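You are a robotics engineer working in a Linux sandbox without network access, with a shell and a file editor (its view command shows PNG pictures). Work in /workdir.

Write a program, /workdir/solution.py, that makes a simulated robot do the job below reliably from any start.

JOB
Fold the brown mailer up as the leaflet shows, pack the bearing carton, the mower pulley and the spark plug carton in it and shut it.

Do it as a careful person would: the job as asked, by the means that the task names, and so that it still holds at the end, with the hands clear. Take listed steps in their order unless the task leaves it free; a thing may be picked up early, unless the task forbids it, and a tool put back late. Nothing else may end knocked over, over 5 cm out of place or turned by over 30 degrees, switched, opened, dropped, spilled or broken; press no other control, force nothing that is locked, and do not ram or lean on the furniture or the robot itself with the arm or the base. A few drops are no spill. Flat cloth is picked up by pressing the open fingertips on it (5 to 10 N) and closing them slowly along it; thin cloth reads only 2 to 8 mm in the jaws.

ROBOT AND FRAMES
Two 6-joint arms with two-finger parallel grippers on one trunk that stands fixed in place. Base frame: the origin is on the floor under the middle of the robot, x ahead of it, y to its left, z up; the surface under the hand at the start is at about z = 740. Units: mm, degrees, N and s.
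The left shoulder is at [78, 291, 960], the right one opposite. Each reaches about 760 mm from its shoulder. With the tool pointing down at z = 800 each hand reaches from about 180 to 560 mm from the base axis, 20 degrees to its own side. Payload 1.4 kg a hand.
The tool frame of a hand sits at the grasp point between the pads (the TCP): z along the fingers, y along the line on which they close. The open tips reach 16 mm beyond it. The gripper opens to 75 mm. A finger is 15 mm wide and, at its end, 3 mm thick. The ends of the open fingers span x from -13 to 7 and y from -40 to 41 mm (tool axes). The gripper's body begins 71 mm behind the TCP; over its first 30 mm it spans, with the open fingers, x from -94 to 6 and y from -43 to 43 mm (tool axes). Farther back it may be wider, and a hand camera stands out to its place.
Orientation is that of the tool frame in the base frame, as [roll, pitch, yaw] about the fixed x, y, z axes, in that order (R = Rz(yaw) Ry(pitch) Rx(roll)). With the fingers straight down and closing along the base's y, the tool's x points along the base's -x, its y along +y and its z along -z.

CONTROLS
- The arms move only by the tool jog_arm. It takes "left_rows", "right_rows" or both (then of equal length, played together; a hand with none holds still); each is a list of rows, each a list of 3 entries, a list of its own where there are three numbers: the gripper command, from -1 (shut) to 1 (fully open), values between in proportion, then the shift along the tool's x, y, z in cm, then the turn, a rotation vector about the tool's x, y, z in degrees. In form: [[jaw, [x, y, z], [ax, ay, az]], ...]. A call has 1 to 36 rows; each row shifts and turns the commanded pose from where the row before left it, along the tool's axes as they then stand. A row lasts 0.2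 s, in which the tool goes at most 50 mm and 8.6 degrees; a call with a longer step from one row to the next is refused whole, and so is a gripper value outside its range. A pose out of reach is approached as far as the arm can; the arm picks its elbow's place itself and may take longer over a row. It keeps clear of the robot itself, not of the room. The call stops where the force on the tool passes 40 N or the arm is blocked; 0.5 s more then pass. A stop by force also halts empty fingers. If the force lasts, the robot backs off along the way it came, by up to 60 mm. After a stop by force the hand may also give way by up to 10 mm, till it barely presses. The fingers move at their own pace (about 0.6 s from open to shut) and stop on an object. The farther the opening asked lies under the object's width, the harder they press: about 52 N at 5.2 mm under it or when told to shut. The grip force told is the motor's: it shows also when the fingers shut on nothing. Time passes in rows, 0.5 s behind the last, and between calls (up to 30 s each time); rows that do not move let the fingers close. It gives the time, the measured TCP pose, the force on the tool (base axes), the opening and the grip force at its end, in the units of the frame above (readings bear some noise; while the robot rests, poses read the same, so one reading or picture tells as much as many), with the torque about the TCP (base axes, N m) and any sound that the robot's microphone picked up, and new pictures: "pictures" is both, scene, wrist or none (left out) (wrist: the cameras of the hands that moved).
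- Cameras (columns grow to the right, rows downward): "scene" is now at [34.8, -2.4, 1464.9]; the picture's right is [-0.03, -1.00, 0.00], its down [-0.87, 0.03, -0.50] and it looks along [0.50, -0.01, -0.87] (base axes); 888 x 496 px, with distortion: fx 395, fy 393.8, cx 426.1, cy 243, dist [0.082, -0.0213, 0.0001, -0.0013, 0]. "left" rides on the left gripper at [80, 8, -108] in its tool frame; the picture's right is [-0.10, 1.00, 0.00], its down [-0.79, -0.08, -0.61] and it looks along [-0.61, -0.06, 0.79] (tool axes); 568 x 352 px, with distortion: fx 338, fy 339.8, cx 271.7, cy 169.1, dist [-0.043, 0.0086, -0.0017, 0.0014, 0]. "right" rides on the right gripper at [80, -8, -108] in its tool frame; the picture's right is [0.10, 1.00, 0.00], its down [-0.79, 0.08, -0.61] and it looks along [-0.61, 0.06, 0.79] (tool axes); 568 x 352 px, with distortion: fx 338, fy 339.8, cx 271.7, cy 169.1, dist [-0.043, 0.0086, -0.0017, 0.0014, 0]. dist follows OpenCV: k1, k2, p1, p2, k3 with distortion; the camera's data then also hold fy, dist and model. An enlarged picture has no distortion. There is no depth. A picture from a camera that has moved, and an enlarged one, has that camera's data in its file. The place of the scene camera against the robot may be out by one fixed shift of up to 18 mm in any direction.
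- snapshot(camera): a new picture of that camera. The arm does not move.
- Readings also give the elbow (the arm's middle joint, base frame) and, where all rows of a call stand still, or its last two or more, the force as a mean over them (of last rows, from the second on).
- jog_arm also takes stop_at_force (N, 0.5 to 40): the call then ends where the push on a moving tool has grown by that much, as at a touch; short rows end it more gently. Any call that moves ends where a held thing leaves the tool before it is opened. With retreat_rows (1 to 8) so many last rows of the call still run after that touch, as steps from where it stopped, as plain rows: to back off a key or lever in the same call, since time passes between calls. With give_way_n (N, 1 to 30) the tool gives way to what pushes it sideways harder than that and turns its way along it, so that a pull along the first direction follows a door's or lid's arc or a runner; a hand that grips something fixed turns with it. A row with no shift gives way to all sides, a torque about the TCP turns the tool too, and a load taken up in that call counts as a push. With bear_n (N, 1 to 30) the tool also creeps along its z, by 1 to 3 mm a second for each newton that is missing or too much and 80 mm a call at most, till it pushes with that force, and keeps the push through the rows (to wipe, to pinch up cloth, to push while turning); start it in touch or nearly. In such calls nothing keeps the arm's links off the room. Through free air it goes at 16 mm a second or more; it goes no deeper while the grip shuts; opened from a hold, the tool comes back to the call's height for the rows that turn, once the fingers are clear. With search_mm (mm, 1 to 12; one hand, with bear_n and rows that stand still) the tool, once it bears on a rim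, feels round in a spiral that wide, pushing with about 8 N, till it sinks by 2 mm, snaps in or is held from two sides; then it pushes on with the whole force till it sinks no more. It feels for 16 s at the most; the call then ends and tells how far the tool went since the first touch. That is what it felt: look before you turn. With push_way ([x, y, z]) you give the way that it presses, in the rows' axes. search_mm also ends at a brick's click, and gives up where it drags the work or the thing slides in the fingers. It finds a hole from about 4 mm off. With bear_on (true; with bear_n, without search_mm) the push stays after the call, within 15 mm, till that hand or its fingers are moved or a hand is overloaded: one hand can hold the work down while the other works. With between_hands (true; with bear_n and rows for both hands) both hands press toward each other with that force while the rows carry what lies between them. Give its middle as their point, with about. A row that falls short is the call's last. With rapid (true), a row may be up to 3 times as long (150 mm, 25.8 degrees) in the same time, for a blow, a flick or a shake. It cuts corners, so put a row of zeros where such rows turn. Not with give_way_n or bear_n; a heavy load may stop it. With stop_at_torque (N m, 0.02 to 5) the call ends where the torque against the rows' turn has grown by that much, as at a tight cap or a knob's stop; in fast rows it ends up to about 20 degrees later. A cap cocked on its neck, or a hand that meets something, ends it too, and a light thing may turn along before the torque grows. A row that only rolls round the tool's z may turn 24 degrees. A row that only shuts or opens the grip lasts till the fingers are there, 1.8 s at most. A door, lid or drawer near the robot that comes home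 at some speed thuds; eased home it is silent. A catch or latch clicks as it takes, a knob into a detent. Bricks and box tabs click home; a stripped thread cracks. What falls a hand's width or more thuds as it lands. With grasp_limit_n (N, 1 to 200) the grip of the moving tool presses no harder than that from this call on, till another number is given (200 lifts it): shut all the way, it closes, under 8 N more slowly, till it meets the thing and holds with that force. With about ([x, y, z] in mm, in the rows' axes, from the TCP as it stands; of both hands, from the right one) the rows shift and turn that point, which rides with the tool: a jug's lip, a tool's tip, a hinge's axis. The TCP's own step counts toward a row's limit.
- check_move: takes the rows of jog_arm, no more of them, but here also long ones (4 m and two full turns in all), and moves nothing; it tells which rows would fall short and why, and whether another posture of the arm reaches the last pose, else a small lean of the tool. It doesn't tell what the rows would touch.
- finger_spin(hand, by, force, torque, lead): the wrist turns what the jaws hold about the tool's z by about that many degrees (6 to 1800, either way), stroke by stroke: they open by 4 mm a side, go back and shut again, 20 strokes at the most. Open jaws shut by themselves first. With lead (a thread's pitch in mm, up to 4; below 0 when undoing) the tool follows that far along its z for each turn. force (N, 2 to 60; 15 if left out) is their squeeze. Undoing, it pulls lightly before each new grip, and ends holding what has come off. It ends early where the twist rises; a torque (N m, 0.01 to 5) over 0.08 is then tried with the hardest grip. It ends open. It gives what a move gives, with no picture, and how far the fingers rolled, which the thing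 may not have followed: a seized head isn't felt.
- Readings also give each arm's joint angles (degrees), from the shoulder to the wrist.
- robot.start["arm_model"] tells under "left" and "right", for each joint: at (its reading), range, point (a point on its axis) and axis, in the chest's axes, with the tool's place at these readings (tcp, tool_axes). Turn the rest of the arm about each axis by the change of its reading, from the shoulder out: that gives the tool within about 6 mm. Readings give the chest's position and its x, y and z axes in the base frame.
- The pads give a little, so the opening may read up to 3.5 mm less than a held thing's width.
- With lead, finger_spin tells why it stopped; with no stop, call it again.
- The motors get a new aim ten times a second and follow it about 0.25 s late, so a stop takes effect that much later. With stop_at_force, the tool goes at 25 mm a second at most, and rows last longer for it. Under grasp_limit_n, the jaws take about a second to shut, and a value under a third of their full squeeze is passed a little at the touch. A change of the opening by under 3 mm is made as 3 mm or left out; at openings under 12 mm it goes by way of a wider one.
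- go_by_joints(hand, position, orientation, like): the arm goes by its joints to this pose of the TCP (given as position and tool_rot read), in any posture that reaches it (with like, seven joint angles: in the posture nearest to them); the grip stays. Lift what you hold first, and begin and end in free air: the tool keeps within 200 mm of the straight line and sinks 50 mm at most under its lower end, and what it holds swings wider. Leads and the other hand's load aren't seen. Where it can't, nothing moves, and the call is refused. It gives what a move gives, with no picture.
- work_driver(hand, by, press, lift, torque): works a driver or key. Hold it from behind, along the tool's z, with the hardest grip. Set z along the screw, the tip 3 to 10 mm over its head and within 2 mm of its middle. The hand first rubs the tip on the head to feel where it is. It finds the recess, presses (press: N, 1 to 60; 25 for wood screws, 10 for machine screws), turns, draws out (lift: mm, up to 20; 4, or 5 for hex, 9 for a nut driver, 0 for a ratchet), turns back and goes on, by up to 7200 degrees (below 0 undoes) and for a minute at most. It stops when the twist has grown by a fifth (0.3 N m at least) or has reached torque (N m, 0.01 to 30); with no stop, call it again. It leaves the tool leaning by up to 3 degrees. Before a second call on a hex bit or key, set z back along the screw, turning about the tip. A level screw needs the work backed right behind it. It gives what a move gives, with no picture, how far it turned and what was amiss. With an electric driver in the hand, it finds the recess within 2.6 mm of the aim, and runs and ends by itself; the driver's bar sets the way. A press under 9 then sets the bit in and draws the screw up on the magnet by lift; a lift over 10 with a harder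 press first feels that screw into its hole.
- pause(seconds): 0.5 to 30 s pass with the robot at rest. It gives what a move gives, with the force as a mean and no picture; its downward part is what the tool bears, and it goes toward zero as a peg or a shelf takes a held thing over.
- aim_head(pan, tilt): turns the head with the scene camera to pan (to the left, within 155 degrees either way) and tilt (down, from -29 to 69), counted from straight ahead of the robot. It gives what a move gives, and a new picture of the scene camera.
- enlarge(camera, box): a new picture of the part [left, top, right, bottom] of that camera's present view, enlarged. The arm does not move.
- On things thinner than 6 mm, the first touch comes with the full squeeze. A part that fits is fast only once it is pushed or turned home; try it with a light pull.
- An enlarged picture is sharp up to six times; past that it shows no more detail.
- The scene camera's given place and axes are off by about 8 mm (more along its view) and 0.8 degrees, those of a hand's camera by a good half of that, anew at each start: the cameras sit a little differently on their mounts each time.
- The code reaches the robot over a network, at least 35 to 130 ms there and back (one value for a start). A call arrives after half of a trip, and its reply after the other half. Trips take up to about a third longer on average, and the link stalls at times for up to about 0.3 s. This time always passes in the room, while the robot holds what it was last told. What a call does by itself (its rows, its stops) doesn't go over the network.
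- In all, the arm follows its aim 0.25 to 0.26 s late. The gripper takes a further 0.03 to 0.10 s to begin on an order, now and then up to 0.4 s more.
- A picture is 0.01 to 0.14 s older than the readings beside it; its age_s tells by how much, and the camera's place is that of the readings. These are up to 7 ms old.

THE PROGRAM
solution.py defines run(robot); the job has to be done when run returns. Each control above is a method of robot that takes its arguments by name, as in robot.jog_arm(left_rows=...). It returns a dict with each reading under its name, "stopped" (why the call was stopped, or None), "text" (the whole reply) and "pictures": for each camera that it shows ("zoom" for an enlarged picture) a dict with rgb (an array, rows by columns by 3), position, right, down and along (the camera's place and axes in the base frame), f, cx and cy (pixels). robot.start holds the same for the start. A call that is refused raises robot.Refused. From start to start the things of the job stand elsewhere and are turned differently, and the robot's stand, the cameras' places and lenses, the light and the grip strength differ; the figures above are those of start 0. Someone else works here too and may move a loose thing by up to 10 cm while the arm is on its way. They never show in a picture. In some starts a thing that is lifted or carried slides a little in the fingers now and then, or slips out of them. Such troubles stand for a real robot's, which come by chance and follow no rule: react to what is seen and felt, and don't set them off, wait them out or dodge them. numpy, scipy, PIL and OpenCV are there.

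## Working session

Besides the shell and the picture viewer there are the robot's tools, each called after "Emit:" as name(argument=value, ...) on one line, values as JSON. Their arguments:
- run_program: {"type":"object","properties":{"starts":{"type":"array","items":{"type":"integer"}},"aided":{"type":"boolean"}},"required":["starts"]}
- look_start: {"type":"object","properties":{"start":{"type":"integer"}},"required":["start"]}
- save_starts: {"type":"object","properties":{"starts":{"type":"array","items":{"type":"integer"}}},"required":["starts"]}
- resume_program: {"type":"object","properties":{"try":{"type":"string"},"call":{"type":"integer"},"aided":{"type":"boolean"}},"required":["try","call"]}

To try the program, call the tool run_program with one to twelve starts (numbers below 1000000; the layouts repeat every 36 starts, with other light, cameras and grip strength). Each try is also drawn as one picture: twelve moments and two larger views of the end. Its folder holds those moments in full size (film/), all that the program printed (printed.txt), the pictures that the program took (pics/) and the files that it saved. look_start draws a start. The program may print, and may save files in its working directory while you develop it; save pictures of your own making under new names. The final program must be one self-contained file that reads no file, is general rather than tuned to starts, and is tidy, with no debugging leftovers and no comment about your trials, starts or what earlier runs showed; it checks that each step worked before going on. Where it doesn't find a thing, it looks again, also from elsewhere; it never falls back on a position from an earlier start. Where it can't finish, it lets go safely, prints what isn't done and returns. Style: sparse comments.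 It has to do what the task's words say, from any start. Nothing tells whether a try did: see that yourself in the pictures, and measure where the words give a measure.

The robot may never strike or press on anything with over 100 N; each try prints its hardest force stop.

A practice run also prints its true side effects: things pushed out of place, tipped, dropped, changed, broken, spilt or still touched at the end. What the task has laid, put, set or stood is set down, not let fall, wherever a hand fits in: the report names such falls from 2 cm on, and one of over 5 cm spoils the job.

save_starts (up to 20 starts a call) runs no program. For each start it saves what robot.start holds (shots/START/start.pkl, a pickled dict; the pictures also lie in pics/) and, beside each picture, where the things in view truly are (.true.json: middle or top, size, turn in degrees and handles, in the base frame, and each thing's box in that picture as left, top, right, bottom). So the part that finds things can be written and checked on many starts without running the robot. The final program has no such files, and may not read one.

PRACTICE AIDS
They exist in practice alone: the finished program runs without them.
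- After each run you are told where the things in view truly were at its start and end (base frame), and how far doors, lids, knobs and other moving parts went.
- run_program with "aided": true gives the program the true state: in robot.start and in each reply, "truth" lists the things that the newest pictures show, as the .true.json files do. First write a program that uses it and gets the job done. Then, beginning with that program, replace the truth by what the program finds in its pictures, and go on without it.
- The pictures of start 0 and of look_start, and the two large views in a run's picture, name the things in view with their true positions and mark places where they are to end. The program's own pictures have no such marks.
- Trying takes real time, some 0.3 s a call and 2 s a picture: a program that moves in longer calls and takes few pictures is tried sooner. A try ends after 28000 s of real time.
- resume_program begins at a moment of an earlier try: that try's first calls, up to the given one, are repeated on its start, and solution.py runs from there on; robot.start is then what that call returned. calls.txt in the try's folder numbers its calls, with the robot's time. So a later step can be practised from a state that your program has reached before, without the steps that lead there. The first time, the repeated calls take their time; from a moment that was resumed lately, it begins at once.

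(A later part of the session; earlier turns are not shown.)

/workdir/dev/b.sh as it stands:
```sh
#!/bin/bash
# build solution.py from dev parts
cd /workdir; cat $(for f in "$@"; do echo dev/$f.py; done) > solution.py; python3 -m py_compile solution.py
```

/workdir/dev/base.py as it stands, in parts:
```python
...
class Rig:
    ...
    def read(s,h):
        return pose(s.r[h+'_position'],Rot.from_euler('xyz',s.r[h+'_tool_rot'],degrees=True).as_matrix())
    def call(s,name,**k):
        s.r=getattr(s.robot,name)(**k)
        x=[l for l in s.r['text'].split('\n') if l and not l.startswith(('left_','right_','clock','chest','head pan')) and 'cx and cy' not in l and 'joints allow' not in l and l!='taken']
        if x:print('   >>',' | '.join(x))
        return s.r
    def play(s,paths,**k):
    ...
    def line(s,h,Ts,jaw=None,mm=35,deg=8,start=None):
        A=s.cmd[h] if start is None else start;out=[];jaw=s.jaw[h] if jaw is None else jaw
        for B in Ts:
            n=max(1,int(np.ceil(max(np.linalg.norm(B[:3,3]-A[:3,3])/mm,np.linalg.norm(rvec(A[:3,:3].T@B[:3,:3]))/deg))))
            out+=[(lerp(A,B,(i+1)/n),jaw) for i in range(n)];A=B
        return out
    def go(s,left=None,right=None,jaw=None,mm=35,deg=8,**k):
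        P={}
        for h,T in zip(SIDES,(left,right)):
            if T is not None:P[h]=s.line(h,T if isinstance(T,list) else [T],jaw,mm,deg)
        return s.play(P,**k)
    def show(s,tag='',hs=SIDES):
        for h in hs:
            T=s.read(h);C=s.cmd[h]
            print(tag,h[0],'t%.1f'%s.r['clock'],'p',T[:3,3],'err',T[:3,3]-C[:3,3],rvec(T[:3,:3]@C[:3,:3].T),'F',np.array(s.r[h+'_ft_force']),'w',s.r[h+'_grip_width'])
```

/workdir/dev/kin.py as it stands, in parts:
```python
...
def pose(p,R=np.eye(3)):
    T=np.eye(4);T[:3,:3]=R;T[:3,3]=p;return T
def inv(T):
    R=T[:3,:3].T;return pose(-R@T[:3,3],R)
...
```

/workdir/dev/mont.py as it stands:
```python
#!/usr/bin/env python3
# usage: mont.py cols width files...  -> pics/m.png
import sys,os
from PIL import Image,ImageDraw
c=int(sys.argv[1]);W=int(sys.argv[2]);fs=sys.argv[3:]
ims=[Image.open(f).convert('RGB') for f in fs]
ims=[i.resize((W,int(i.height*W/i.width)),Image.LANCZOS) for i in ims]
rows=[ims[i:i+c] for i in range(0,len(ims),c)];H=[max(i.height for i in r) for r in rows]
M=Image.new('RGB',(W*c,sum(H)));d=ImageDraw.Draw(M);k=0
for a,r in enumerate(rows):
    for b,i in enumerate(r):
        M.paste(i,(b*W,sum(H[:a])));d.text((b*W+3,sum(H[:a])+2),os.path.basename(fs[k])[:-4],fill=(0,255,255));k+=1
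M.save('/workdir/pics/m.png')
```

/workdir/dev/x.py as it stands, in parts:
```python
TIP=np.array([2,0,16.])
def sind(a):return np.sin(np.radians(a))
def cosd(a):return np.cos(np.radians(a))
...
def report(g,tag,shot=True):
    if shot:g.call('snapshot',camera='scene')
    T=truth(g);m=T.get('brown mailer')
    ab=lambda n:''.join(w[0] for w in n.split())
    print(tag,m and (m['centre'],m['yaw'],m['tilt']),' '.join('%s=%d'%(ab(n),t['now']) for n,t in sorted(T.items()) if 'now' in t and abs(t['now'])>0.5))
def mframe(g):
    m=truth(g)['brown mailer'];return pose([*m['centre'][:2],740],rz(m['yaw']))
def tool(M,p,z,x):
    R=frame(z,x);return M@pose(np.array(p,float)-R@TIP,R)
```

View /workdir/pics/m.png

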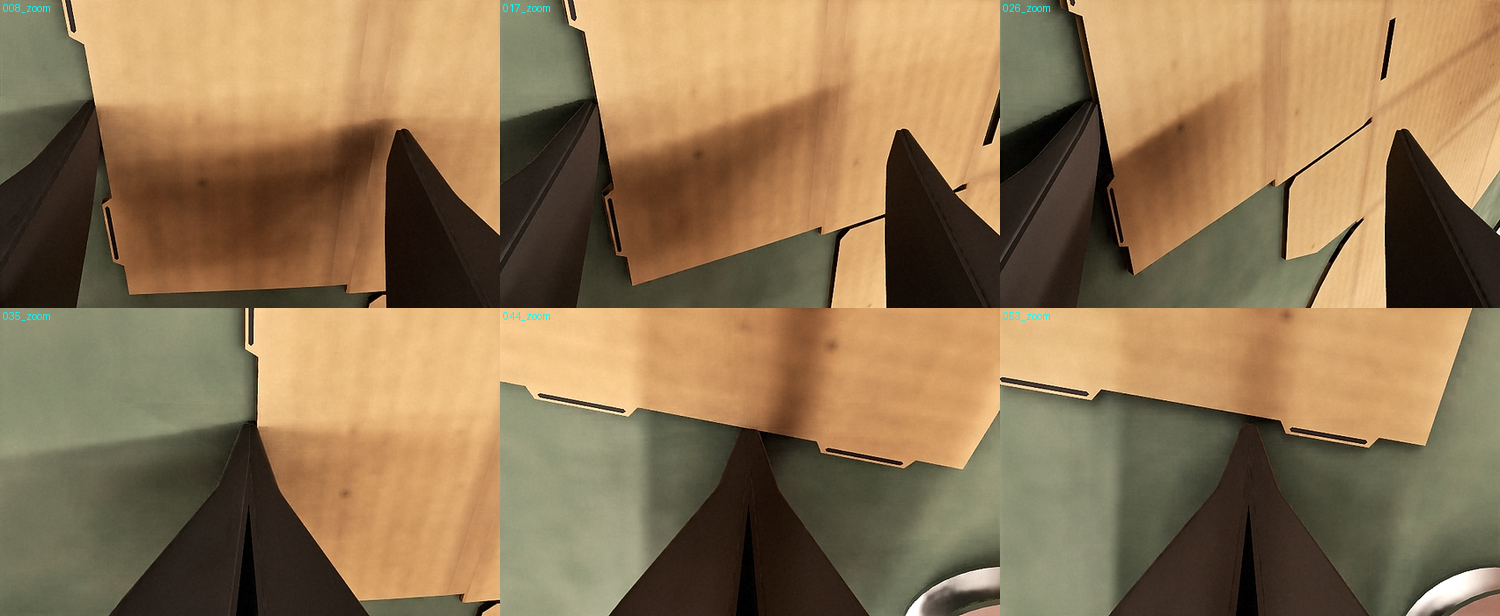

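```bash
cd /workdir
cat > dev/e2.py <<'E'
def run(robot):
    g=Rig(robot);M=mframe(g)
    L=lambda p:tool(M,p,[sind(20),0,-cosd(20)],[0,-1,0])
    R=lambda p,t=10:tool(M,p,[-.15,sind(t),-cosd(t)],[1,0,0])@pose([0,-37.5,0])
    print(R([0,0,0])[:3,1])
    g.play({'left':g.line('left',[L([-50,20,40])],-1),'right':g.line('right',[R([45,-145,40],5)],1)})
    g.go(left=L([-50,20,0]))
    g.go(left=[g.cmd['left']]*8,bear_n=25,bear_on=True,push_way=(g.cmd['left'][:3,:3].T@[0,0,-1]).tolist())
    g.go(right=R([45,-145,-3],5));g.show('R',['right'])
    g.go(right=R([45,-105,-3],5),mm=10);g.show('push',['right'])
    g.go(right=R([45,-105,12],5),mm=5,pictures='wrist');g.show('up',['right']);report(g,'',False)
    g.go(right=R([45,-105,27],5),mm=5,pictures='wrist');g.show('up',['right']);report(g,'',False)
    g.go(right=R([45,-100,42],5),mm=5,pictures='wrist');g.show('up',['right']);report(g,'',False)
    g.go(right=R([45,-145,30],5),mm=10,pictures='wrist');g.show('back',['right']);report(g,'',False)
    g.go(right=R([45,-145,-3],5));g.go(right=R([45,-105,-3],5),mm=10)
    g.go(right=[R([45,-105,27],5),R([45,-100,42],5)],mm=5)
    for v,w in ((-80,48),(-60,48),(-40,45),(-20,35)):
        g.go(right=R([45,v,w],5),mm=10,pictures='wrist');g.show('fold',['right']);report(g,'',False)
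        g.go(right=[R([45,-70,45],5),R([45,-135,20],5)],mm=10,pictures='wrist');report(g,'  released',False)
        g.call('pause',seconds=10);report(g,'  later')
        g.go(right=R([45,-100,40],5),mm=10)
E
dev/b.sh kin base x e2
```

```text
(no output)
```

Emit:
run_program(starts=[0], aided=true)

```text
start 0: the program ran to its end; ended at 85 s after 32 calls; force stops 0; side effects: spares box is still touched; picture: runs/011_start0/film.png
truly, at the start (base frame, mm): brown mailer middle [388.0, -12.0, 741.0], turned -94.0 degrees; bearing carton middle [376.0, 309.0, 748.0], turned 115.0 degrees; brown mailer inside top [392.0, -12.0, 743.0], turned -94.0 degrees; mower pulley middle [463.0, -324.0, 748.0], turned 122.0 degrees; spark plug carton middle [600.0, 239.0, 749.0], turned 174.0 degrees; brown mailer right front ear middle [280.0, -140.0, 741.0], turned to -0.0 degrees (shut 90.0, open 0.0); brown mailer right outer wall middle [378.0, -154.0, 741.0], turned to 0.0 degrees (shut 90.0, open 0.0); brown mailer right wall top middle [375.0, -190.0, 741.0], turned to 0.0 degrees (shut 90.0, open 0.0); brown mailer left front ear middle [298.0, 129.0, 741.0], turned to -0.0 degrees (shut 90.0, open 0.0); brown mailer right inner wall middle [373.0, -227.0, 741.0], turned to 0.0 degrees (shut 90.0, open 0.0); brown mailer front wall middle [288.0, -5.0, 741.0], turned to 0.0 degrees (shut 90.0, open 0.0); brown mailer left outer wall middle [397.0, 130.0, 741.0], turned to 0.0 degrees (shut 90.0, open 0.0); brown mailer left wall top middle [400.0, 166.0, 741.0], turned to 0.0 degrees (shut 90.0, open 0.0); brown mailer left inner wall middle [403.0, 203.0, 741.0], turned to 0.0 degrees (shut 90.0, open 0.0); brown mailer right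 back ear middle [477.0, -154.0, 741.0], turned to 0.0 degrees (shut 90.0, open 0.0); brown mailer back wall middle [487.0, -19.0, 741.0], turned to -0.0 degrees (shut 90.0, open 0.0)
truly, at the end (base frame, mm): brown mailer middle [397.0, -19.0, 741.0], turned -92.0 degrees; bearing carton middle [376.0, 309.0, 748.0], turned 115.0 degrees; brown mailer inside top [401.0, -19.0, 743.0], turned -92.0 degrees; spark plug carton middle [600.0, 239.0, 749.0], turned 174.0 degrees; brown mailer front wall middle [298.0, -17.0, 742.0], turned to 1.1 degrees (shut 90.0, open 0.0); brown mailer left outer wall middle [401.0, 123.0, 742.0], turned to 0.0 degrees (shut 90.0, open 0.0); brown mailer back wall middle [498.0, -22.0, 741.0], turned to 0.0 degrees (shut 90.0, open 0.0); brown mailer left back ear middle [500.0, 113.0, 742.0], turned to 0.1 degrees (shut 90.0, open 0.0); brown mailer right front ear middle [295.0, -151.0, 742.0], turned to -0.0 degrees (shut 90.0, open 0.0); brown mailer left wall top middle [402.0, 159.0, 742.0], turned to -0.0 degrees (shut 90.0, open 0.0); brown mailer right outer wall middle [393.0, -161.0, 742.0], turned to 0.0 degrees (shut 90.0, open 0.0); brown mailer left front ear middle [302.0, 118.0, 742.0], turned to -0.0 degrees (shut 90.0, open 0.0); brown mailer left inner wall middle [403.0, 196.0, 742.0], turned to -0.0 degrees (shut 90.0, open 0.0); brown mailer right wall top middle [392.0, -198.0, 742.0], turned to -0.0 degrees (shut 90.0, open 0.0); brown mailer lid middle [596.0, -25.0, 741.0], turned to -0.0 degrees (shut 90.0, open 0.0); brown mailer left lid wing middle [600.0, 97.0, 742.0], turned to 0.0 degrees (shut 90.0, open 0.0)
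truly, parts that move: brown mailer right front ear turns from 90 (shut) to 0 (open) degrees: -0 at the start, -0 to -0 on the way, -0 at the end; brown mailer right outer wall turns from 90 (shut) to 0 (open) degrees: 0 at the start, 0 to 0 on the way, 0 at the end; brown mailer right wall top turns from 90 (shut) to 0 (open) degrees: 0 at the start, 0 to 0 on the way, -0 at the end; brown mailer left front ear turns from 90 (shut) to 0 (open) degrees: -0 at the start, -0 to -0 on the way, -0 at the end; brown mailer right inner wall turns from 90 (shut) to 0 (open) degrees: 0 at the start, 0 to 0 on the way, 0 at the end; brown mailer front wall turns from 90 (shut) to 0 (open) degrees: 0 at the start, 0 to 1.7 on the way, 1.1 at the end; brown mailer left outer wall turns from 90 (shut) to 0 (open) degrees: 0 at the start, 0 to 0 on the way, 0 at the end; brown mailer left wall top turns from 90 (shut) to 0 (open) degrees: 0 at the start, 0 to 0 on the way, -0 at the end
[-1.   0.1 -0.2]
R r t6.9 p [277.7 -49.5 759.1] err [1.6 0.2 2.8] [-0.  -0.3 -0.2] F [-0.4  0.3  0.5] w 75.0
push r t8.4 p [296.4 -55.5 759.4] err [-19.6  -3.    3.1] [-0.9  3.8  0.7] F [-6.4 -1.7  6.5] w 75.0
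up r t9.6 p [301.7 -58.7 764.1] err [-14.3  -6.2  -7.2] [-1.2  3.1 -0. ] F [-0.8  0.3 -1.6] w 75.0
 ([393.0, -16.0, 741.0], -93.0, 0) fw=1
up r t10.8 p [311.7 -51.9 782.7] err [-4.3  0.6 -3.6] [0.3 1.  0.1] F [-0.4 -0.1 -0.6] w 75.0
 ([393.0, -16.0, 741.0], -93.0, 0) fw=1
up r t12.1 p [317.1 -52.  797.2] err [-3.8  0.8 -4.1] [0.3 0.9 0.2] F [-0.3  0.6 -0.5] w 75.0
 ([393.0, -16.0, 741.0], -93.0, 0) fw=1
back r t13.7 p [275.6 -50.9 787.9] err [-0.5 -1.2 -1.4] [-0.3  0.7  0.3] F [1.1 0.9 0. ] w 75.0
 ([393.0, -16.0, 741.0], -93.0, 0) fw=1
fold r t19.7 p [339.4 -52.6 807.7] err [-1.5  1.6  0.4] [0.6 0.3 0.2] F [-3.2 -3.4  0. ] w 75.0
 ([397.0, -18.0, 741.0], -92.0, 0) fw=1
  released ([397.0, -18.0, 741.0], -92.0, 0) fw=1
  later ([397.0, -18.0, 741.0], -92.0, 0) fw=1
fold r t35.7 p [360.4 -56.5 808. ] err [-0.4 -0.9  0.7] [-0.1 -0.3  0. ] F [-4.  -3.6 -0.2] w 75.0
 ([397.0, -19.0, 741.0], -92.0, 0) fw=1
  released ([397.0, -19.0, 741.0], -92.0, 0) fw=1
  later ([397.0, -19.0, 741.0], -92.0, 0) fw=1
fold r t52.2 p [380.7 -57.  805.9] err [-0.1  0.   1.6] [-0.1 -0.4 -0. ] F [-0.8 -0.2  0.9] w 75.0
 ([397.0, -19.0, 741.0], -92.0, 0) fw=1
  released ([397.0, -19.0, 741.0], -92.0, 0) fw=1
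  later ([397.0, -19.0, 741.0], -92.0, 0) fw=1
fold r t69.5 p [399.4 -59.  796. ] err [-1.3 -0.6  1.7] [-0.1 -0.4 -0. ] F [-1.7 -1.1  0.5] w 75.0
 ([397.0, -19.0, 741.0], -92.0, 0) fw=1
  released ([397.0, -19.0, 741.0], -92.0, 0) fw=1
  later ([397.0, -19.0, 741.0], -92.0, 0) fw=1
```

```bash
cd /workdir
cat > dev/e2.py <<'E'
def run(robot):
    g=Rig(robot);M=mframe(g)
    L=lambda p:tool(M,p,[sind(20),0,-cosd(20)],[0,-1,0])
    R=lambda p,t=12:tool(M,p,[-sind(t),0,-cosd(t)],[0,-1,0])
    g.go(L([-40,0,40]),R([265,0,60]),jaw=-1)
    g.go(left=L([-40,0,0]))
    g.go(left=[g.cmd['left']]*8,bear_n=20,bear_on=True,push_way=(g.cmd['left'][:3,:3].T@[0,0,-1]).tolist())
    def st(tag):
        g.call('snapshot',camera='scene');T=g.read('right');F=M[:3,:3].T@g.r['right_ft_force']
        report(g,'%s tip %s F %s'%(tag,(inv(M)@T@[*TIP,1])[:3],F),False)
    g.go(right=R([262,0,-4]));g.go(right=R([228,0,-4]),mm=10)
    for u,w in ((226,20),(222,40),(210,60),(190,72),(170,80),(150,85),(130,85),(110,85),(90,85)):
        g.go(right=R([u,0,w]),mm=5);st('%d %d'%(u,w))
    g.go(right=[R([200,0,70]),R([270,0,40])],mm=10);st('released')
    g.call('pause',seconds=10);st('later')
    g.call('pause',seconds=30);st('later')
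E
dev/b.sh kin base x e2
```

```text
(no output)
```

Emit:
run_program(starts=[0], aided=true)

```text
start 0: the program crashed; ended at 9 s after 7 calls; force stops 0; side effects: spares box is still touched; spares box right inner is still touched; picture: runs/012_start0/film.png
truly, at the start (base frame, mm): brown mailer middle [388.0, -12.0, 741.0], turned -94.0 degrees; bearing carton middle [376.0, 309.0, 748.0], turned 115.0 degrees; brown mailer inside top [392.0, -12.0, 743.0], turned -94.0 degrees; mower pulley middle [463.0, -324.0, 748.0], turned 122.0 degrees; spark plug carton middle [600.0, 239.0, 749.0], turned 174.0 degrees; brown mailer right front ear middle [280.0, -140.0, 741.0], turned to -0.0 degrees (shut 90.0, open 0.0); brown mailer right outer wall middle [378.0, -154.0, 741.0], turned to 0.0 degrees (shut 90.0, open 0.0); brown mailer right wall top middle [375.0, -190.0, 741.0], turned to 0.0 degrees (shut 90.0, open 0.0); brown mailer left front ear middle [298.0, 129.0, 741.0], turned to -0.0 degrees (shut 90.0, open 0.0); brown mailer right inner wall middle [373.0, -227.0, 741.0], turned to 0.0 degrees (shut 90.0, open 0.0); brown mailer front wall middle [288.0, -5.0, 741.0], turned to 0.0 degrees (shut 90.0, open 0.0); brown mailer left outer wall middle [397.0, 130.0, 741.0], turned to 0.0 degrees (shut 90.0, open 0.0); brown mailer left wall top middle [400.0, 166.0, 741.0], turned to 0.0 degrees (shut 90.0, open 0.0); brown mailer left inner wall middle [403.0, 203.0, 741.0], turned to 0.0 degrees (shut 90.0, open 0.0); brown mailer right back ear middle [477.0, -154.0, 741.0], turned to 0.0 degrees (shut 90.0, open 0.0); brown mailer back wall middle [487.0, -19.0, 741.0], turned to -0.0 degrees (shut 90.0, open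 0.0)
truly, at the end (base frame, mm): brown mailer middle [388.0, -13.0, 741.0], turned -94.0 degrees; bearing carton middle [376.0, 309.0, 748.0], turned 115.0 degrees; brown mailer inside top [392.0, -13.0, 743.0], turned -94.0 degrees; mower pulley middle [463.0, -324.0, 748.0], turned 122.0 degrees; spark plug carton middle [600.0, 239.0, 749.0], turned 174.0 degrees; brown mailer right inner wall middle [373.0, -227.0, 751.0], turned to 2.2 degrees (shut 90.0, open 0.0); brown mailer right wall top middle [376.0, -191.0, 746.0], turned to 2.5 degrees (shut 90.0, open 0.0); brown mailer left outer wall middle [398.0, 129.0, 742.0], turned to 0.0 degrees (shut 90.0, open 0.0); brown mailer back wall middle [488.0, -20.0, 742.0], turned to 0.0 degrees (shut 90.0, open 0.0); brown mailer right outer wall middle [378.0, -155.0, 744.0], turned to 3.6 degrees (shut 90.0, open 0.0); brown mailer front wall middle [289.0, -6.0, 742.0], turned to 0.0 degrees (shut 90.0, open 0.0); brown mailer left back ear middle [496.0, 115.0, 742.0], turned to 0.0 degrees (shut 90.0, open 0.0); brown mailer left wall top middle [401.0, 166.0, 742.0], turned to -0.0 degrees (shut 90.0, open 0.0); brown mailer left front ear middle [299.0, 129.0, 742.0], turned to 0.0 degrees (shut 90.0, open 0.0); brown mailer right back ear middle [477.0, -154.0, 742.0], turned to 0.0 degrees (shut 90.0, open 0.0); brown mailer right front ear middle [280.0, -141.0, 742.0], turned to 0.0 degrees (shut 90.0, open 0.0)
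truly, parts that move: brown mailer right front ear turns from 90 (shut) to 0 (open) degrees: -0 at the start, -0 to -0 on the way, 0 at the end; brown mailer right outer wall turns from 90 (shut) to 0 (open) degrees: 0 at the start, 0 to 3.6 on the way, 3.6 at the end; brown mailer right wall top turns from 90 (shut) to 0 (open) degrees: 0 at the start, 0 to 2.5 on the way, 2.5 at the end; brown mailer left front ear turns from 90 (shut) to 0 (open) degrees: -0 at the start, -0 to -0 on the way, 0 at the end; brown mailer right inner wall turns from 90 (shut) to 0 (open) degrees: 0 at the start, 0 to 2.2 on the way, 2.2 at the end; brown mailer front wall turns from 90 (shut) to 0 (open) degrees: 0 at the start, 0 to 0 on the way, 0 at the end; brown mailer left outer wall turns from 90 (shut) to 0 (open) degrees: 0 at the start, 0 to 0 on the way, 0 at the end; brown mailer left wall top turns from 90 (shut) to 0 (open) degrees: 0 at the start, 0 to 0 on the way, -0 at the end
Traceback (most recent call last):
  File "solution.py", line 120, in run
    g.go(right=R([u,0,w]),mm=5);st('%d %d'%(u,w))
                                ~~^^^^^^^^^^^^^^^
  File "solution.py", line 116, in st
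    g.call('snapshot',camera='scene');T=g.read('right');F=M[:3,:3].T@g.r['right_ft_force']
                                        ~~~~~~^^^^^^^^^
  File "solution.py", line 56, in read
    return pose(s.r[h+'_position'],Rot.from_euler('xyz',s.r[h+'_tool_rot'],degrees=True).as_matrix())
                ~~~^^^^^^^^^^^^^^^
KeyError: 'right_position'
```

```bash
cd /workdir; python3 - <<'E'
s=open('dev/base.py').read()
s=s.replace("s.r=getattr(s.robot,name)(**k)\n","s.r={**s.r,**getattr(s.robot,name)(**k)}\n")
open('dev/base.py','w').write(s)
E
dev/b.sh kin base x e2
```

```text
(no output)
```

Emit:
run_program(starts=[0], aided=true)

```text
start 0: the program ran to its end; ended at 67 s after 29 calls; force stops 0; side effects: spares box is still touched; picture: runs/013_start0/film.png
truly, at the start (base frame, mm): brown mailer middle [388.0, -12.0, 741.0], turned -94.0 degrees; bearing carton middle [376.0, 309.0, 748.0], turned 115.0 degrees; brown mailer inside top [392.0, -12.0, 743.0], turned -94.0 degrees; mower pulley middle [463.0, -324.0, 748.0], turned 122.0 degrees; spark plug carton middle [600.0, 239.0, 749.0], turned 174.0 degrees; brown mailer right front ear middle [280.0, -140.0, 741.0], turned to -0.0 degrees (shut 90.0, open 0.0); brown mailer right outer wall middle [378.0, -154.0, 741.0], turned to 0.0 degrees (shut 90.0, open 0.0); brown mailer right wall top middle [375.0, -190.0, 741.0], turned to 0.0 degrees (shut 90.0, open 0.0); brown mailer left front ear middle [298.0, 129.0, 741.0], turned to -0.0 degrees (shut 90.0, open 0.0); brown mailer right inner wall middle [373.0, -227.0, 741.0], turned to 0.0 degrees (shut 90.0, open 0.0); brown mailer front wall middle [288.0, -5.0, 741.0], turned to 0.0 degrees (shut 90.0, open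 0.0); brown mailer left outer wall middle [397.0, 130.0, 741.0], turned to 0.0 degrees (shut 90.0, open 0.0); brown mailer left wall top middle [400.0, 166.0, 741.0], turned to 0.0 degrees (shut 90.0, open 0.0); brown mailer left inner wall middle [403.0, 203.0, 741.0], turned to 0.0 degrees (shut 90.0, open 0.0); brown mailer right back ear middle [477.0, -154.0, 741.0], turned to 0.0 degrees (shut 90.0, open 0.0); brown mailer back wall middle [487.0, -19.0, 741.0], turned to -0.0 degrees (shut 90.0, open 0.0)
truly, at the end (base frame, mm): brown mailer middle [388.0, -14.0, 741.0], turned -94.0 degrees; bearing carton middle [376.0, 309.0, 748.0], turned 115.0 degrees; brown mailer inside top [392.0, -14.0, 743.0], turned -94.0 degrees; mower pulley middle [463.0, -324.0, 748.0], turned 122.0 degrees; spark plug carton middle [600.0, 239.0, 749.0], turned 174.0 degrees; brown mailer right inner wall middle [373.0, -229.0, 742.0], turned to -0.0 degrees (shut 90.0, open 0.0); brown mailer left outer wall middle [398.0, 128.0, 742.0], turned to 0.0 degrees (shut 90.0, open 0.0); brown mailer back wall middle [488.0, -21.0, 741.0], turned to 0.0 degrees (shut 90.0, open 0.0); brown mailer right wall top middle [376.0, -192.0, 742.0], turned to -0.1 degrees (shut 90.0, open 0.0); brown mailer front wall middle [289.0, -7.0, 742.0], turned to 0.0 degrees (shut 90.0, open 0.0); brown mailer left back ear middle [496.0, 114.0, 742.0], turned to 0.0 degrees (shut 90.0, open 0.0); brown mailer left wall top middle [401.0, 164.0, 742.0], turned to -0.0 degrees (shut 90.0, open 0.0); brown mailer left front ear middle [299.0, 128.0, 742.0], turned to 0.0 degrees (shut 90.0, open 0.0); brown mailer right outer wall middle [378.0, -156.0, 742.0], turned to 0.1 degrees (shut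 90.0, open 0.0); brown mailer left inner wall middle [404.0, 201.0, 742.0], turned to -0.0 degrees (shut 90.0, open 0.0); brown mailer right back ear middle [477.0, -155.0, 742.0], turned to 0.0 degrees (shut 90.0, open 0.0)
truly, parts that move: brown mailer right front ear turns from 90 (shut) to 0 (open) degrees: -0 at the start, -0 to -0 on the way, 0 at the end; brown mailer right outer wall turns from 90 (shut) to 0 (open) degrees: 0 at the start, 0 to 3.6 on the way, 0.1 at the end; brown mailer right wall top turns from 90 (shut) to 0 (open) degrees: 0 at the start, -0.1 to 2.5 on the way, -0.1 at the end; brown mailer left front ear turns from 90 (shut) to 0 (open) degrees: -0 at the start, -0 to -0 on the way, 0 at the end; brown mailer right inner wall turns from 90 (shut) to 0 (open) degrees: 0 at the start, 0 to 2.2 on the way, -0 at the end; brown mailer front wall turns from 90 (shut) to 0 (open) degrees: 0 at the start, 0 to 0 on the way, 0 at the end; brown mailer left outer wall turns from 90 (shut) to 0 (open) degrees: 0 at the start, 0 to 0 on the way, 0 at the end; brown mailer left wall top turns from 90 (shut) to 0 (open) degrees: 0 at the start, 0 to 0 on the way, -0 at the end
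226 20 tip [246.4   2.6  13.9] F [ 4.   4.4 -2.5] ([388.0, -13.0, 741.0], -94.0, 0) riw=2 row=3 rwt=2
222 40 tip [228.1  -1.1  36.1] F [ 1.8 -1.  -2.5] ([388.0, -13.0, 741.0], -94.0, 0) 
210 60 tip [214.3  -0.9  55.9] F [-0.1  0.3 -2.1] ([388.0, -13.0, 741.0], -94.0, 0) 
190 72 tip [193.7  -0.4  66.7] F [ 0.1  0.3 -0.7] ([388.0, -13.0, 741.0], -94.0, 0) 
170 80 tip [172.9  -0.9  75.4] F [-0.2 -0.  -1.4] ([388.0, -13.0, 741.0], -94.0, 0) 
150 85 tip [152.6   0.3  82.2] F [-0.4 -1.2 -0.5] ([388.0, -13.0, 741.0], -94.0, 0) 
130 85 tip [131.6   0.8  85.1] F [ 0.2 -0.9 -0.1] ([388.0, -13.0, 741.0], -94.0, 0) 
110 85 tip [110.7   0.6  85.1] F [ 0.1  2.3 -0.8] ([388.0, -13.0, 741.0], -94.0, 0) 
90 85 tip [90.4 -0.1 85.2] F [ 1.8 -2.2  0.1] ([388.0, -13.0, 741.0], -94.0, 0) 
released tip [271.5   1.3  42. ] F [-1.3 -3.3  1.7] ([388.0, -13.0, 741.0], -94.0, 0) 
later tip [271.5   1.   42.1] F [ 0.1 -1.1  0.4] ([388.0, -14.0, 741.0], -94.0, 0) 
later tip [271.5   0.3  41.5] F [ 0.2 -1.   0.6] ([388.0, -14.0, 741.0], -94.0, 0)
```

```bash
cd /workdir; cat > dev/e2.py <<'E'
def run(robot):
    g=Rig(robot);M=mframe(g)
    L=lambda p:tool(M,p,[sind(20),0,-cosd(20)],[0,-1,0])
    R=lambda p,t=12:tool(M,p,[-sind(t),0,-cosd(t)],[0,-1,0])@pose([0,37.5,0])
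    g.play({'left':g.line('left',[L([-60,0,40])],-1),'right':g.line('right',[R([265,0,60])],1)})
    g.go(left=L([-60,0,0]))
    g.go(left=[g.cmd['left']]*8,bear_n=25,bear_on=True,push_way=(g.cmd['left'][:3,:3].T@[0,0,-1]).tolist())
    def st(tag):
        g.call('pause',seconds=0.5);g.call('snapshot',camera='right');T=g.read('right');F=M[:3,:3].T@g.r['right_ft_force']
        report(g,'%s tip %s F %s'%(tag,(inv(M)@T@[2,-37.5,16,1])[:3],F),False)
    g.go(right=R([262,0,-4]));g.go(right=R([222,0,-4]),mm=10)
    for u,w,t in ((221,20,14),(218,38,18),(208,55,22),(192,68,25),(172,78,25),(150,85,25),(125,85,25),(100,85,25),(75,75,25)):
        g.go(right=R([u,0,w],t),mm=5);st('%d %d'%(u,w))
    for u,w,t in ((100,85,25),(125,85,25),(150,80,25),(180,70,25),(210,55,22),(270,40,12)):
        g.go(right=R([u,0,w],t),mm=5);st('%d %d'%(u,w))
    g.call('pause',seconds=10);st('later')
    g.call('pause',seconds=30);st('later')
E
dev/b.sh kin base x e2
```

```text
(no output)
```

Emit:
run_program(starts=[0], aided=true)

```text
start 0: the program ran to its end; ended at 94 s after 56 calls; force stops 0; side effects: spares box is still touched; picture: runs/014_start0/film.png
truly, at the start (base frame, mm): brown mailer middle [388.0, -12.0, 741.0], turned -94.0 degrees; bearing carton middle [376.0, 309.0, 748.0], turned 115.0 degrees; brown mailer inside top [392.0, -12.0, 743.0], turned -94.0 degrees; mower pulley middle [463.0, -324.0, 748.0], turned 122.0 degrees; spark plug carton middle [600.0, 239.0, 749.0], turned 174.0 degrees; brown mailer right front ear middle [280.0, -140.0, 741.0], turned to -0.0 degrees (shut 90.0, open 0.0); brown mailer right outer wall middle [378.0, -154.0, 741.0], turned to 0.0 degrees (shut 90.0, open 0.0); brown mailer right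 wall top middle [375.0, -190.0, 741.0], turned to 0.0 degrees (shut 90.0, open 0.0); brown mailer left front ear middle [298.0, 129.0, 741.0], turned to -0.0 degrees (shut 90.0, open 0.0); brown mailer right inner wall middle [373.0, -227.0, 741.0], turned to 0.0 degrees (shut 90.0, open 0.0); brown mailer front wall middle [288.0, -5.0, 741.0], turned to 0.0 degrees (shut 90.0, open 0.0); brown mailer left outer wall middle [397.0, 130.0, 741.0], turned to 0.0 degrees (shut 90.0, open 0.0); brown mailer left wall top middle [400.0, 166.0, 741.0], turned to 0.0 degrees (shut 90.0, open 0.0); brown mailer left inner wall middle [403.0, 203.0, 741.0], turned to 0.0 degrees (shut 90.0, open 0.0); brown mailer right back ear middle [477.0, -154.0, 741.0], turned to 0.0 degrees (shut 90.0, open 0.0); brown mailer back wall middle [487.0, -19.0, 741.0], turned to -0.0 degrees (shut 90.0, open 0.0)
truly, at the end (base frame, mm): brown mailer middle [388.0, -14.0, 741.0], turned -94.0 degrees; bearing carton middle [376.0, 309.0, 748.0], turned 115.0 degrees; brown mailer inside top [392.0, -14.0, 743.0], turned -94.0 degrees; mower pulley middle [463.0, -324.0, 748.0], turned 122.0 degrees; spark plug carton middle [600.0, 239.0, 749.0], turned 174.0 degrees; brown mailer right inner wall middle [373.0, -228.0, 743.0], turned to 0.2 degrees (shut 90.0, open 0.0); brown mailer left outer wall middle [398.0, 128.0, 742.0], turned to 0.0 degrees (shut 90.0, open 0.0); brown mailer right wall top middle [375.0, -192.0, 742.0], turned to -0.0 degrees (shut 90.0, open 0.0); brown mailer right outer wall middle [378.0, -155.0, 742.0], turned to 0.6 degrees (shut 90.0, open 0.0); brown mailer left wall top middle [401.0, 165.0, 742.0], turned to -0.0 degrees (shut 90.0, open 0.0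); brown mailer left back ear middle [496.0, 114.0, 741.0], turned to 0.0 degrees (shut 90.0, open 0.0); brown mailer back wall middle [488.0, -21.0, 741.0], turned to 0.0 degrees (shut 90.0, open 0.0); brown mailer left front ear middle [299.0, 128.0, 742.0], turned to 0.0 degrees (shut 90.0, open 0.0); brown mailer front wall middle [289.0, -7.0, 742.0], turned to 0.0 degrees (shut 90.0, open 0.0); brown mailer left inner wall middle [403.0, 201.0, 742.0], turned to -0.0 degrees (shut 90.0, open 0.0); brown mailer right back ear middle [477.0, -155.0, 742.0], turned to 0.0 degrees (shut 90.0, open 0.0)
truly, parts that move: brown mailer right front ear turns from 90 (shut) to 0 (open) degrees: -0 at the start, -0 to -0 on the way, 0 at the end; brown mailer right outer wall turns from 90 (shut) to 0 (open) degrees: 0 at the start, 0 to 7.3 on the way, 0.6 at the end; brown mailer right wall top turns from 90 (shut) to 0 (open) degrees: 0 at the start, 0 to 7.5 on the way, -0 at the end; brown mailer left front ear turns from 90 (shut) to 0 (open) degrees: -0 at the start, -0 to -0 on the way, 0 at the end; brown mailer right inner wall turns from 90 (shut) to 0 (open) degrees: 0 at the start, 0 to 7.1 on the way, 0.2 at the end; brown mailer front wall turns from 90 (shut) to 0 (open) degrees: 0 at the start, 0 to 0 on the way, 0 at the end; brown mailer left outer wall turns from 90 (shut) to 0 (open) degrees: 0 at the start, 0 to 0 on the way, 0 at the end; brown mailer left wall top turns from 90 (shut) to 0 (open) degrees: 0 at the start, 0 to 0 on the way, -0 at the end
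221 20 tip [242.6  -0.5  16.3] F [ 4.9  0.1 -0.4] ([388.0, -12.0, 741.0], -94.0, 0) riw=3 row=4 rwt=3
218 38 tip [238.8  -0.3  33.2] F [3.7 0.5 0. ] ([388.0, -12.0, 741.0], -94.0, 0) riw=7 row=7 rwt=7
208 55 tip [210.   -1.3  52.4] F [-1.   0.1 -0.7] ([388.0, -12.0, 741.0], -94.0, 0) row=0
192 68 tip [193.6   0.3  65.9] F [ 0.8  1.1 -1.2] ([388.0, -12.0, 741.0], -94.0, 0) row=0
172 78 tip [172.8  -0.4  75.4] F [ 0.7  0.2 -0.4] ([388.0, -12.0, 741.0], -94.0, 0) row=0
150 85 tip [149.8  -1.8  83.1] F [ 0.2 -0.7 -1.4] ([388.0, -12.0, 741.0], -94.0, 0) row=0
125 85 tip [125.2  -1.4  86.5] F [ 0.5 -1.4  0. ] ([388.0, -12.0, 741.0], -94.0, 0) row=0
100 85 tip [100.5  -1.9  86.2] F [ 1.1 -1.3  0.4] ([388.0, -12.0, 741.0], -94.0, 0) row=0
75 75 tip [75.8 -2.1 76.8] F [ 1.  -1.4  0.1] ([388.0, -13.0, 741.0], -94.0, 0) row=0
100 85 tip [98.9  1.5 82.9] F [-1.   1.1 -1.2] ([388.0, -13.0, 741.0], -94.0, 0) row=0
125 85 tip [124.    1.7  81.9] F [-1.4  2.4  1. ] ([388.0, -13.0, 741.0], -94.0, 0) row=0
150 80 tip [149.4   0.6  78.5] F [-0.9  1.7  0.1] ([388.0, -13.0, 741.0], -94.0, 0) row=0
180 70 tip [180.3  -0.7  68.3] F [ 0.6  1.2 -0.2] ([388.0, -13.0, 741.0], -94.0, 0) row=0
210 55 tip [207.1   1.2  56.8] F [ 0.3 -1.2  0.3] ([388.0, -13.0, 741.0], -94.0, 0) row=0
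270 40 tip [268.   -0.2  40.9] F [-0.4 -1.2  1. ] ([388.0, -13.0, 741.0], -94.0, 0) row=0
later tip [268.1   0.   40.8] F [-0.5 -1.9  1. ] ([388.0, -13.0, 741.0], -94.0, 0) row=0
later tip [268.3   0.5  40.4] F [-0.1 -0.5 -1.1] ([388.0, -14.0, 741.0], -94.0, 0) row=0
```

```bash
cd /workdir
cat > dev/e2.py <<'E'
def run(robot):
    g=Rig(robot);M=mframe(g)
    L=lambda p:tool(M,p,[sind(15),0,-cosd(15)],[0,-1,0])
    R=lambda p,t=10:tool(M,p,[-.1,sind(t),-cosd(t)],[1,0,0])@pose([0,-37.5,0])
    def st(tag):
        g.call('pause',seconds=0.5);g.call('snapshot',camera='right');T=g.read('right');F=M[:3,:3].T@g.r['right_ft_force']
        report(g,'%s tip %s F %s'%(tag,(inv(M)@T@[2,37.5,16,1])[:3],F),False)
    g.play({'left':g.line('left',[L([-60,20,40])],-1),'right':g.line('right',[R([55,-145,40],5)],1)})
    g.go(left=L([-60,20,0]))
    g.go(left=[g.cmd['left']]*8,bear_n=28,bear_on=True,push_way=(g.cmd['left'][:3,:3].T@[0,0,-1]).tolist())
    g.go(right=R([55,-145,-18],14));st('down')
    for v,w in ((-112,-18),(-110,0),(-108,15),(-100,30),(-85,42),(-65,45)):
        g.go(right=R([55,v,w],14),mm=5);st('%d %d'%(v,w))
    for v,w in ((-65,45),(-45,45),(-20,35),(0,20)):
        g.go(right=R([55,v,w],10),mm=10);st('fold')
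        g.go(right=[R([55,-70,45],10),R([55,-105,35],10),R([55,-140,20],10)],mm=10);st('  released')
        g.call('pause',seconds=10);st('  later')
        g.go(right=[R([55,-125,15],10),R([55,-100,35],10),R([55,-70,45],10)],mm=10)
E
dev/b.sh kin base x e2
```

```text
(no output)
```

Emit:
run_program(starts=[0], aided=true)

```text
start 0: the program ran to its end; ended at 107 s after 64 calls; force stops 0; side effects: spares box is still touched; picture: runs/015_start0/film.png
truly, at the start (base frame, mm): brown mailer middle [388.0, -12.0, 741.0], turned -94.0 degrees; bearing carton middle [376.0, 309.0, 748.0], turned 115.0 degrees; brown mailer inside top [392.0, -12.0, 743.0], turned -94.0 degrees; mower pulley middle [463.0, -324.0, 748.0], turned 122.0 degrees; spark plug carton middle [600.0, 239.0, 749.0], turned 174.0 degrees; brown mailer right front ear middle [280.0, -140.0, 741.0], turned to -0.0 degrees (shut 90.0, open 0.0); brown mailer right outer wall middle [378.0, -154.0, 741.0], turned to 0.0 degrees (shut 90.0, open 0.0); brown mailer right wall top middle [375.0, -190.0, 741.0], turned to 0.0 degrees (shut 90.0, open 0.0); brown mailer left front ear middle [298.0, 129.0, 741.0], turned to -0.0 degrees (shut 90.0, open 0.0); brown mailer right inner wall middle [373.0, -227.0, 741.0], turned to 0.0 degrees (shut 90.0, open 0.0); brown mailer front wall middle [288.0, -5.0, 741.0], turned to 0.0 degrees (shut 90.0, open 0.0); brown mailer left outer wall middle [397.0, 130.0, 741.0], turned to 0.0 degrees (shut 90.0, open 0.0); brown mailer left wall top middle [400.0, 166.0, 741.0], turned to 0.0 degrees (shut 90.0, open 0.0); brown mailer left inner wall middle [403.0, 203.0, 741.0], turned to 0.0 degrees (shut 90.0, open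 0.0); brown mailer right back ear middle [477.0, -154.0, 741.0], turned to 0.0 degrees (shut 90.0, open 0.0); brown mailer back wall middle [487.0, -19.0, 741.0], turned to -0.0 degrees (shut 90.0, open 0.0)
truly, at the end (base frame, mm): brown mailer middle [394.0, -17.0, 741.0], turned -92.0 degrees; bearing carton middle [376.0, 309.0, 748.0], turned 115.0 degrees; brown mailer inside top [398.0, -17.0, 743.0], turned -92.0 degrees; spark plug carton middle [600.0, 239.0, 749.0], turned 174.0 degrees; brown mailer left outer wall middle [398.0, 125.0, 741.0], turned to 0.0 degrees (shut 90.0, open 0.0); brown mailer left back ear middle [496.0, 115.0, 742.0], turned to 0.0 degrees (shut 90.0, open 0.0); brown mailer front wall middle [294.0, -14.0, 742.0], turned to 0.7 degrees (shut 90.0, open 0.0); brown mailer back wall middle [494.0, -20.0, 741.0], turned to 0.0 degrees (shut 90.0, open 0.0); brown mailer right front ear middle [291.0, -149.0, 742.0], turned to 0.0 degrees (shut 90.0, open 0.0); brown mailer left wall top middle [399.0, 162.0, 742.0], turned to 0.0 degrees (shut 90.0, open 0.0); brown mailer right outer wall middle [390.0, -159.0, 742.0], turned to 0.0 degrees (shut 90.0, open 0.0); brown mailer left front ear middle [299.0, 121.0, 742.0], turned to 0.0 degrees (shut 90.0, open 0.0); brown mailer right wall top middle [389.0, -196.0, 742.0], turned to -0.0 degrees (shut 90.0, open 0.0); brown mailer left inner wall middle [400.0, 198.0, 742.0], turned to -0.0 degrees (shut 90.0, open 0.0); brown mailer right inner wall middle [388.0, -232.0, 742.0], turned to 0.0 degrees (shut 90.0, open 0.0); brown mailer right back ear middle [489.0, -155.0, 742.0], turned to 0.0 degrees (shut 90.0, open 0.0)
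truly, parts that move: brown mailer right front ear turns from 90 (shut) to 0 (open) degrees: -0 at the start, -0 to -0 on the way, 0 at the end; brown mailer right outer wall turns from 90 (shut) to 0 (open) degrees: 0 at the start, 0 to 0 on the way, 0 at the end; brown mailer right wall top turns from 90 (shut) to 0 (open) degrees: 0 at the start, 0 to 0 on the way, -0 at the end; brown mailer left front ear turns from 90 (shut) to 0 (open) degrees: -0 at the start, -0 to -0 on the way, 0 at the end; brown mailer right inner wall turns from 90 (shut) to 0 (open) degrees: 0 at the start, 0 to 0 on the way, 0 at the end; brown mailer front wall turns from 90 (shut) to 0 (open) degrees: 0 at the start, 0 to 1.5 on the way, 0.7 at the end; brown mailer left outer wall turns from 90 (shut) to 0 (open) degrees: 0 at the start, 0 to 0.1 on the way, 0 at the end; brown mailer left wall top turns from 90 (shut) to 0 (open) degrees: 0 at the start, 0 to 0 on the way, 0 at the end
down tip [  54.1 -144.1  -13.4] F [-0.7  0.1  2.6] ([388.0, -12.0, 741.0], -94.0, 0) 
-112 -18 tip [  56.8 -129.1  -10.8] F [ 1.4 -5.9  6.5] ([389.0, -13.0, 741.0], -94.0, 0) 
-110 0 tip [  60.3 -125.1   -6.9] F [ 0.1 -3.1 -1.9] ([392.0, -15.0, 741.0], -92.0, 0) fw=1
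-108 15 tip [  63.1 -121.6    8.6] F [-0.5 -1.5 -1.4] ([393.0, -16.0, 741.0], -91.0, 0) fw=0
-100 30 tip [  54.7 -105.1   26.4] F [-0.2 -0.5 -0.8] ([393.0, -16.0, 741.0], -91.0, 0) fw=0
-85 42 tip [ 55.  -87.5  38.9] F [-0.4  0.1 -0.9] ([393.0, -16.0, 741.0], -91.0, 0) fw=0
-65 45 tip [ 53.9 -65.4  46.1] F [ 0.4 -1.5 -0.6] ([393.0, -16.0, 741.0], -91.0, 0) fw=0
fold tip [ 54.2 -64.5  46.3] F [-0.4 -0.2  0. ] ([393.0, -16.0, 741.0], -91.0, 0) fw=0
  released tip [  56.6 -141.1   17.9] F [-1.   0.9 -0.9] ([393.0, -16.0, 741.0], -91.0, 0) fw=0
  later tip [  56.6 -141.2   18. ] F [-0.6  0.3 -0.5] ([393.0, -16.0, 741.0], -91.0, 0) fw=0
fold tip [ 55.  -45.2  47. ] F [ 1.2 -1.2  0.1] ([394.0, -16.0, 741.0], -92.0, 0) fw=0
  released tip [  56.2 -140.4   19. ] F [-1.5 -0.1 -0.6] ([394.0, -16.0, 741.0], -92.0, 0) fw=0
  later tip [  56.3 -140.5   19.1] F [-0.7  0.4  0.1] ([394.0, -16.0, 741.0], -92.0, 0) fw=0
fold tip [ 55.4 -20.1  36. ] F [ 1.1 -1.   0.8] ([394.0, -16.0, 741.0], -92.0, 0) fw=0
  released tip [  55.5 -141.8   19.2] F [-1.6  0.5 -0.7] ([394.0, -16.0, 741.0], -92.0, 0) fw=0
  later tip [  55.6 -142.    19.3] F [-1.7  0.9 -0.4] ([394.0, -17.0, 741.0], -92.0, 0) fw=0
fold tip [55.1 -0.3 21.4] F [ 1.7 -2.3  0.5] ([394.0, -17.0, 741.0], -92.0, 0) fw=0
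  released tip [  57.2 -142.4   18. ] F [-2.3  1.2 -1. ] ([394.0, -17.0, 741.0], -92.0, 0) fw=0
  later tip [  57.2 -142.5   18.1] F [-0.5  1.7  0.4] ([394.0, -17.0, 741.0], -92.0, 0) fw=0
```

```bash
cd /workdir; dev/mont.py 3 500 $(ls runs/015_start0/pics/*right.png | sed -n 2,7p)
```

```text
(no output)
```

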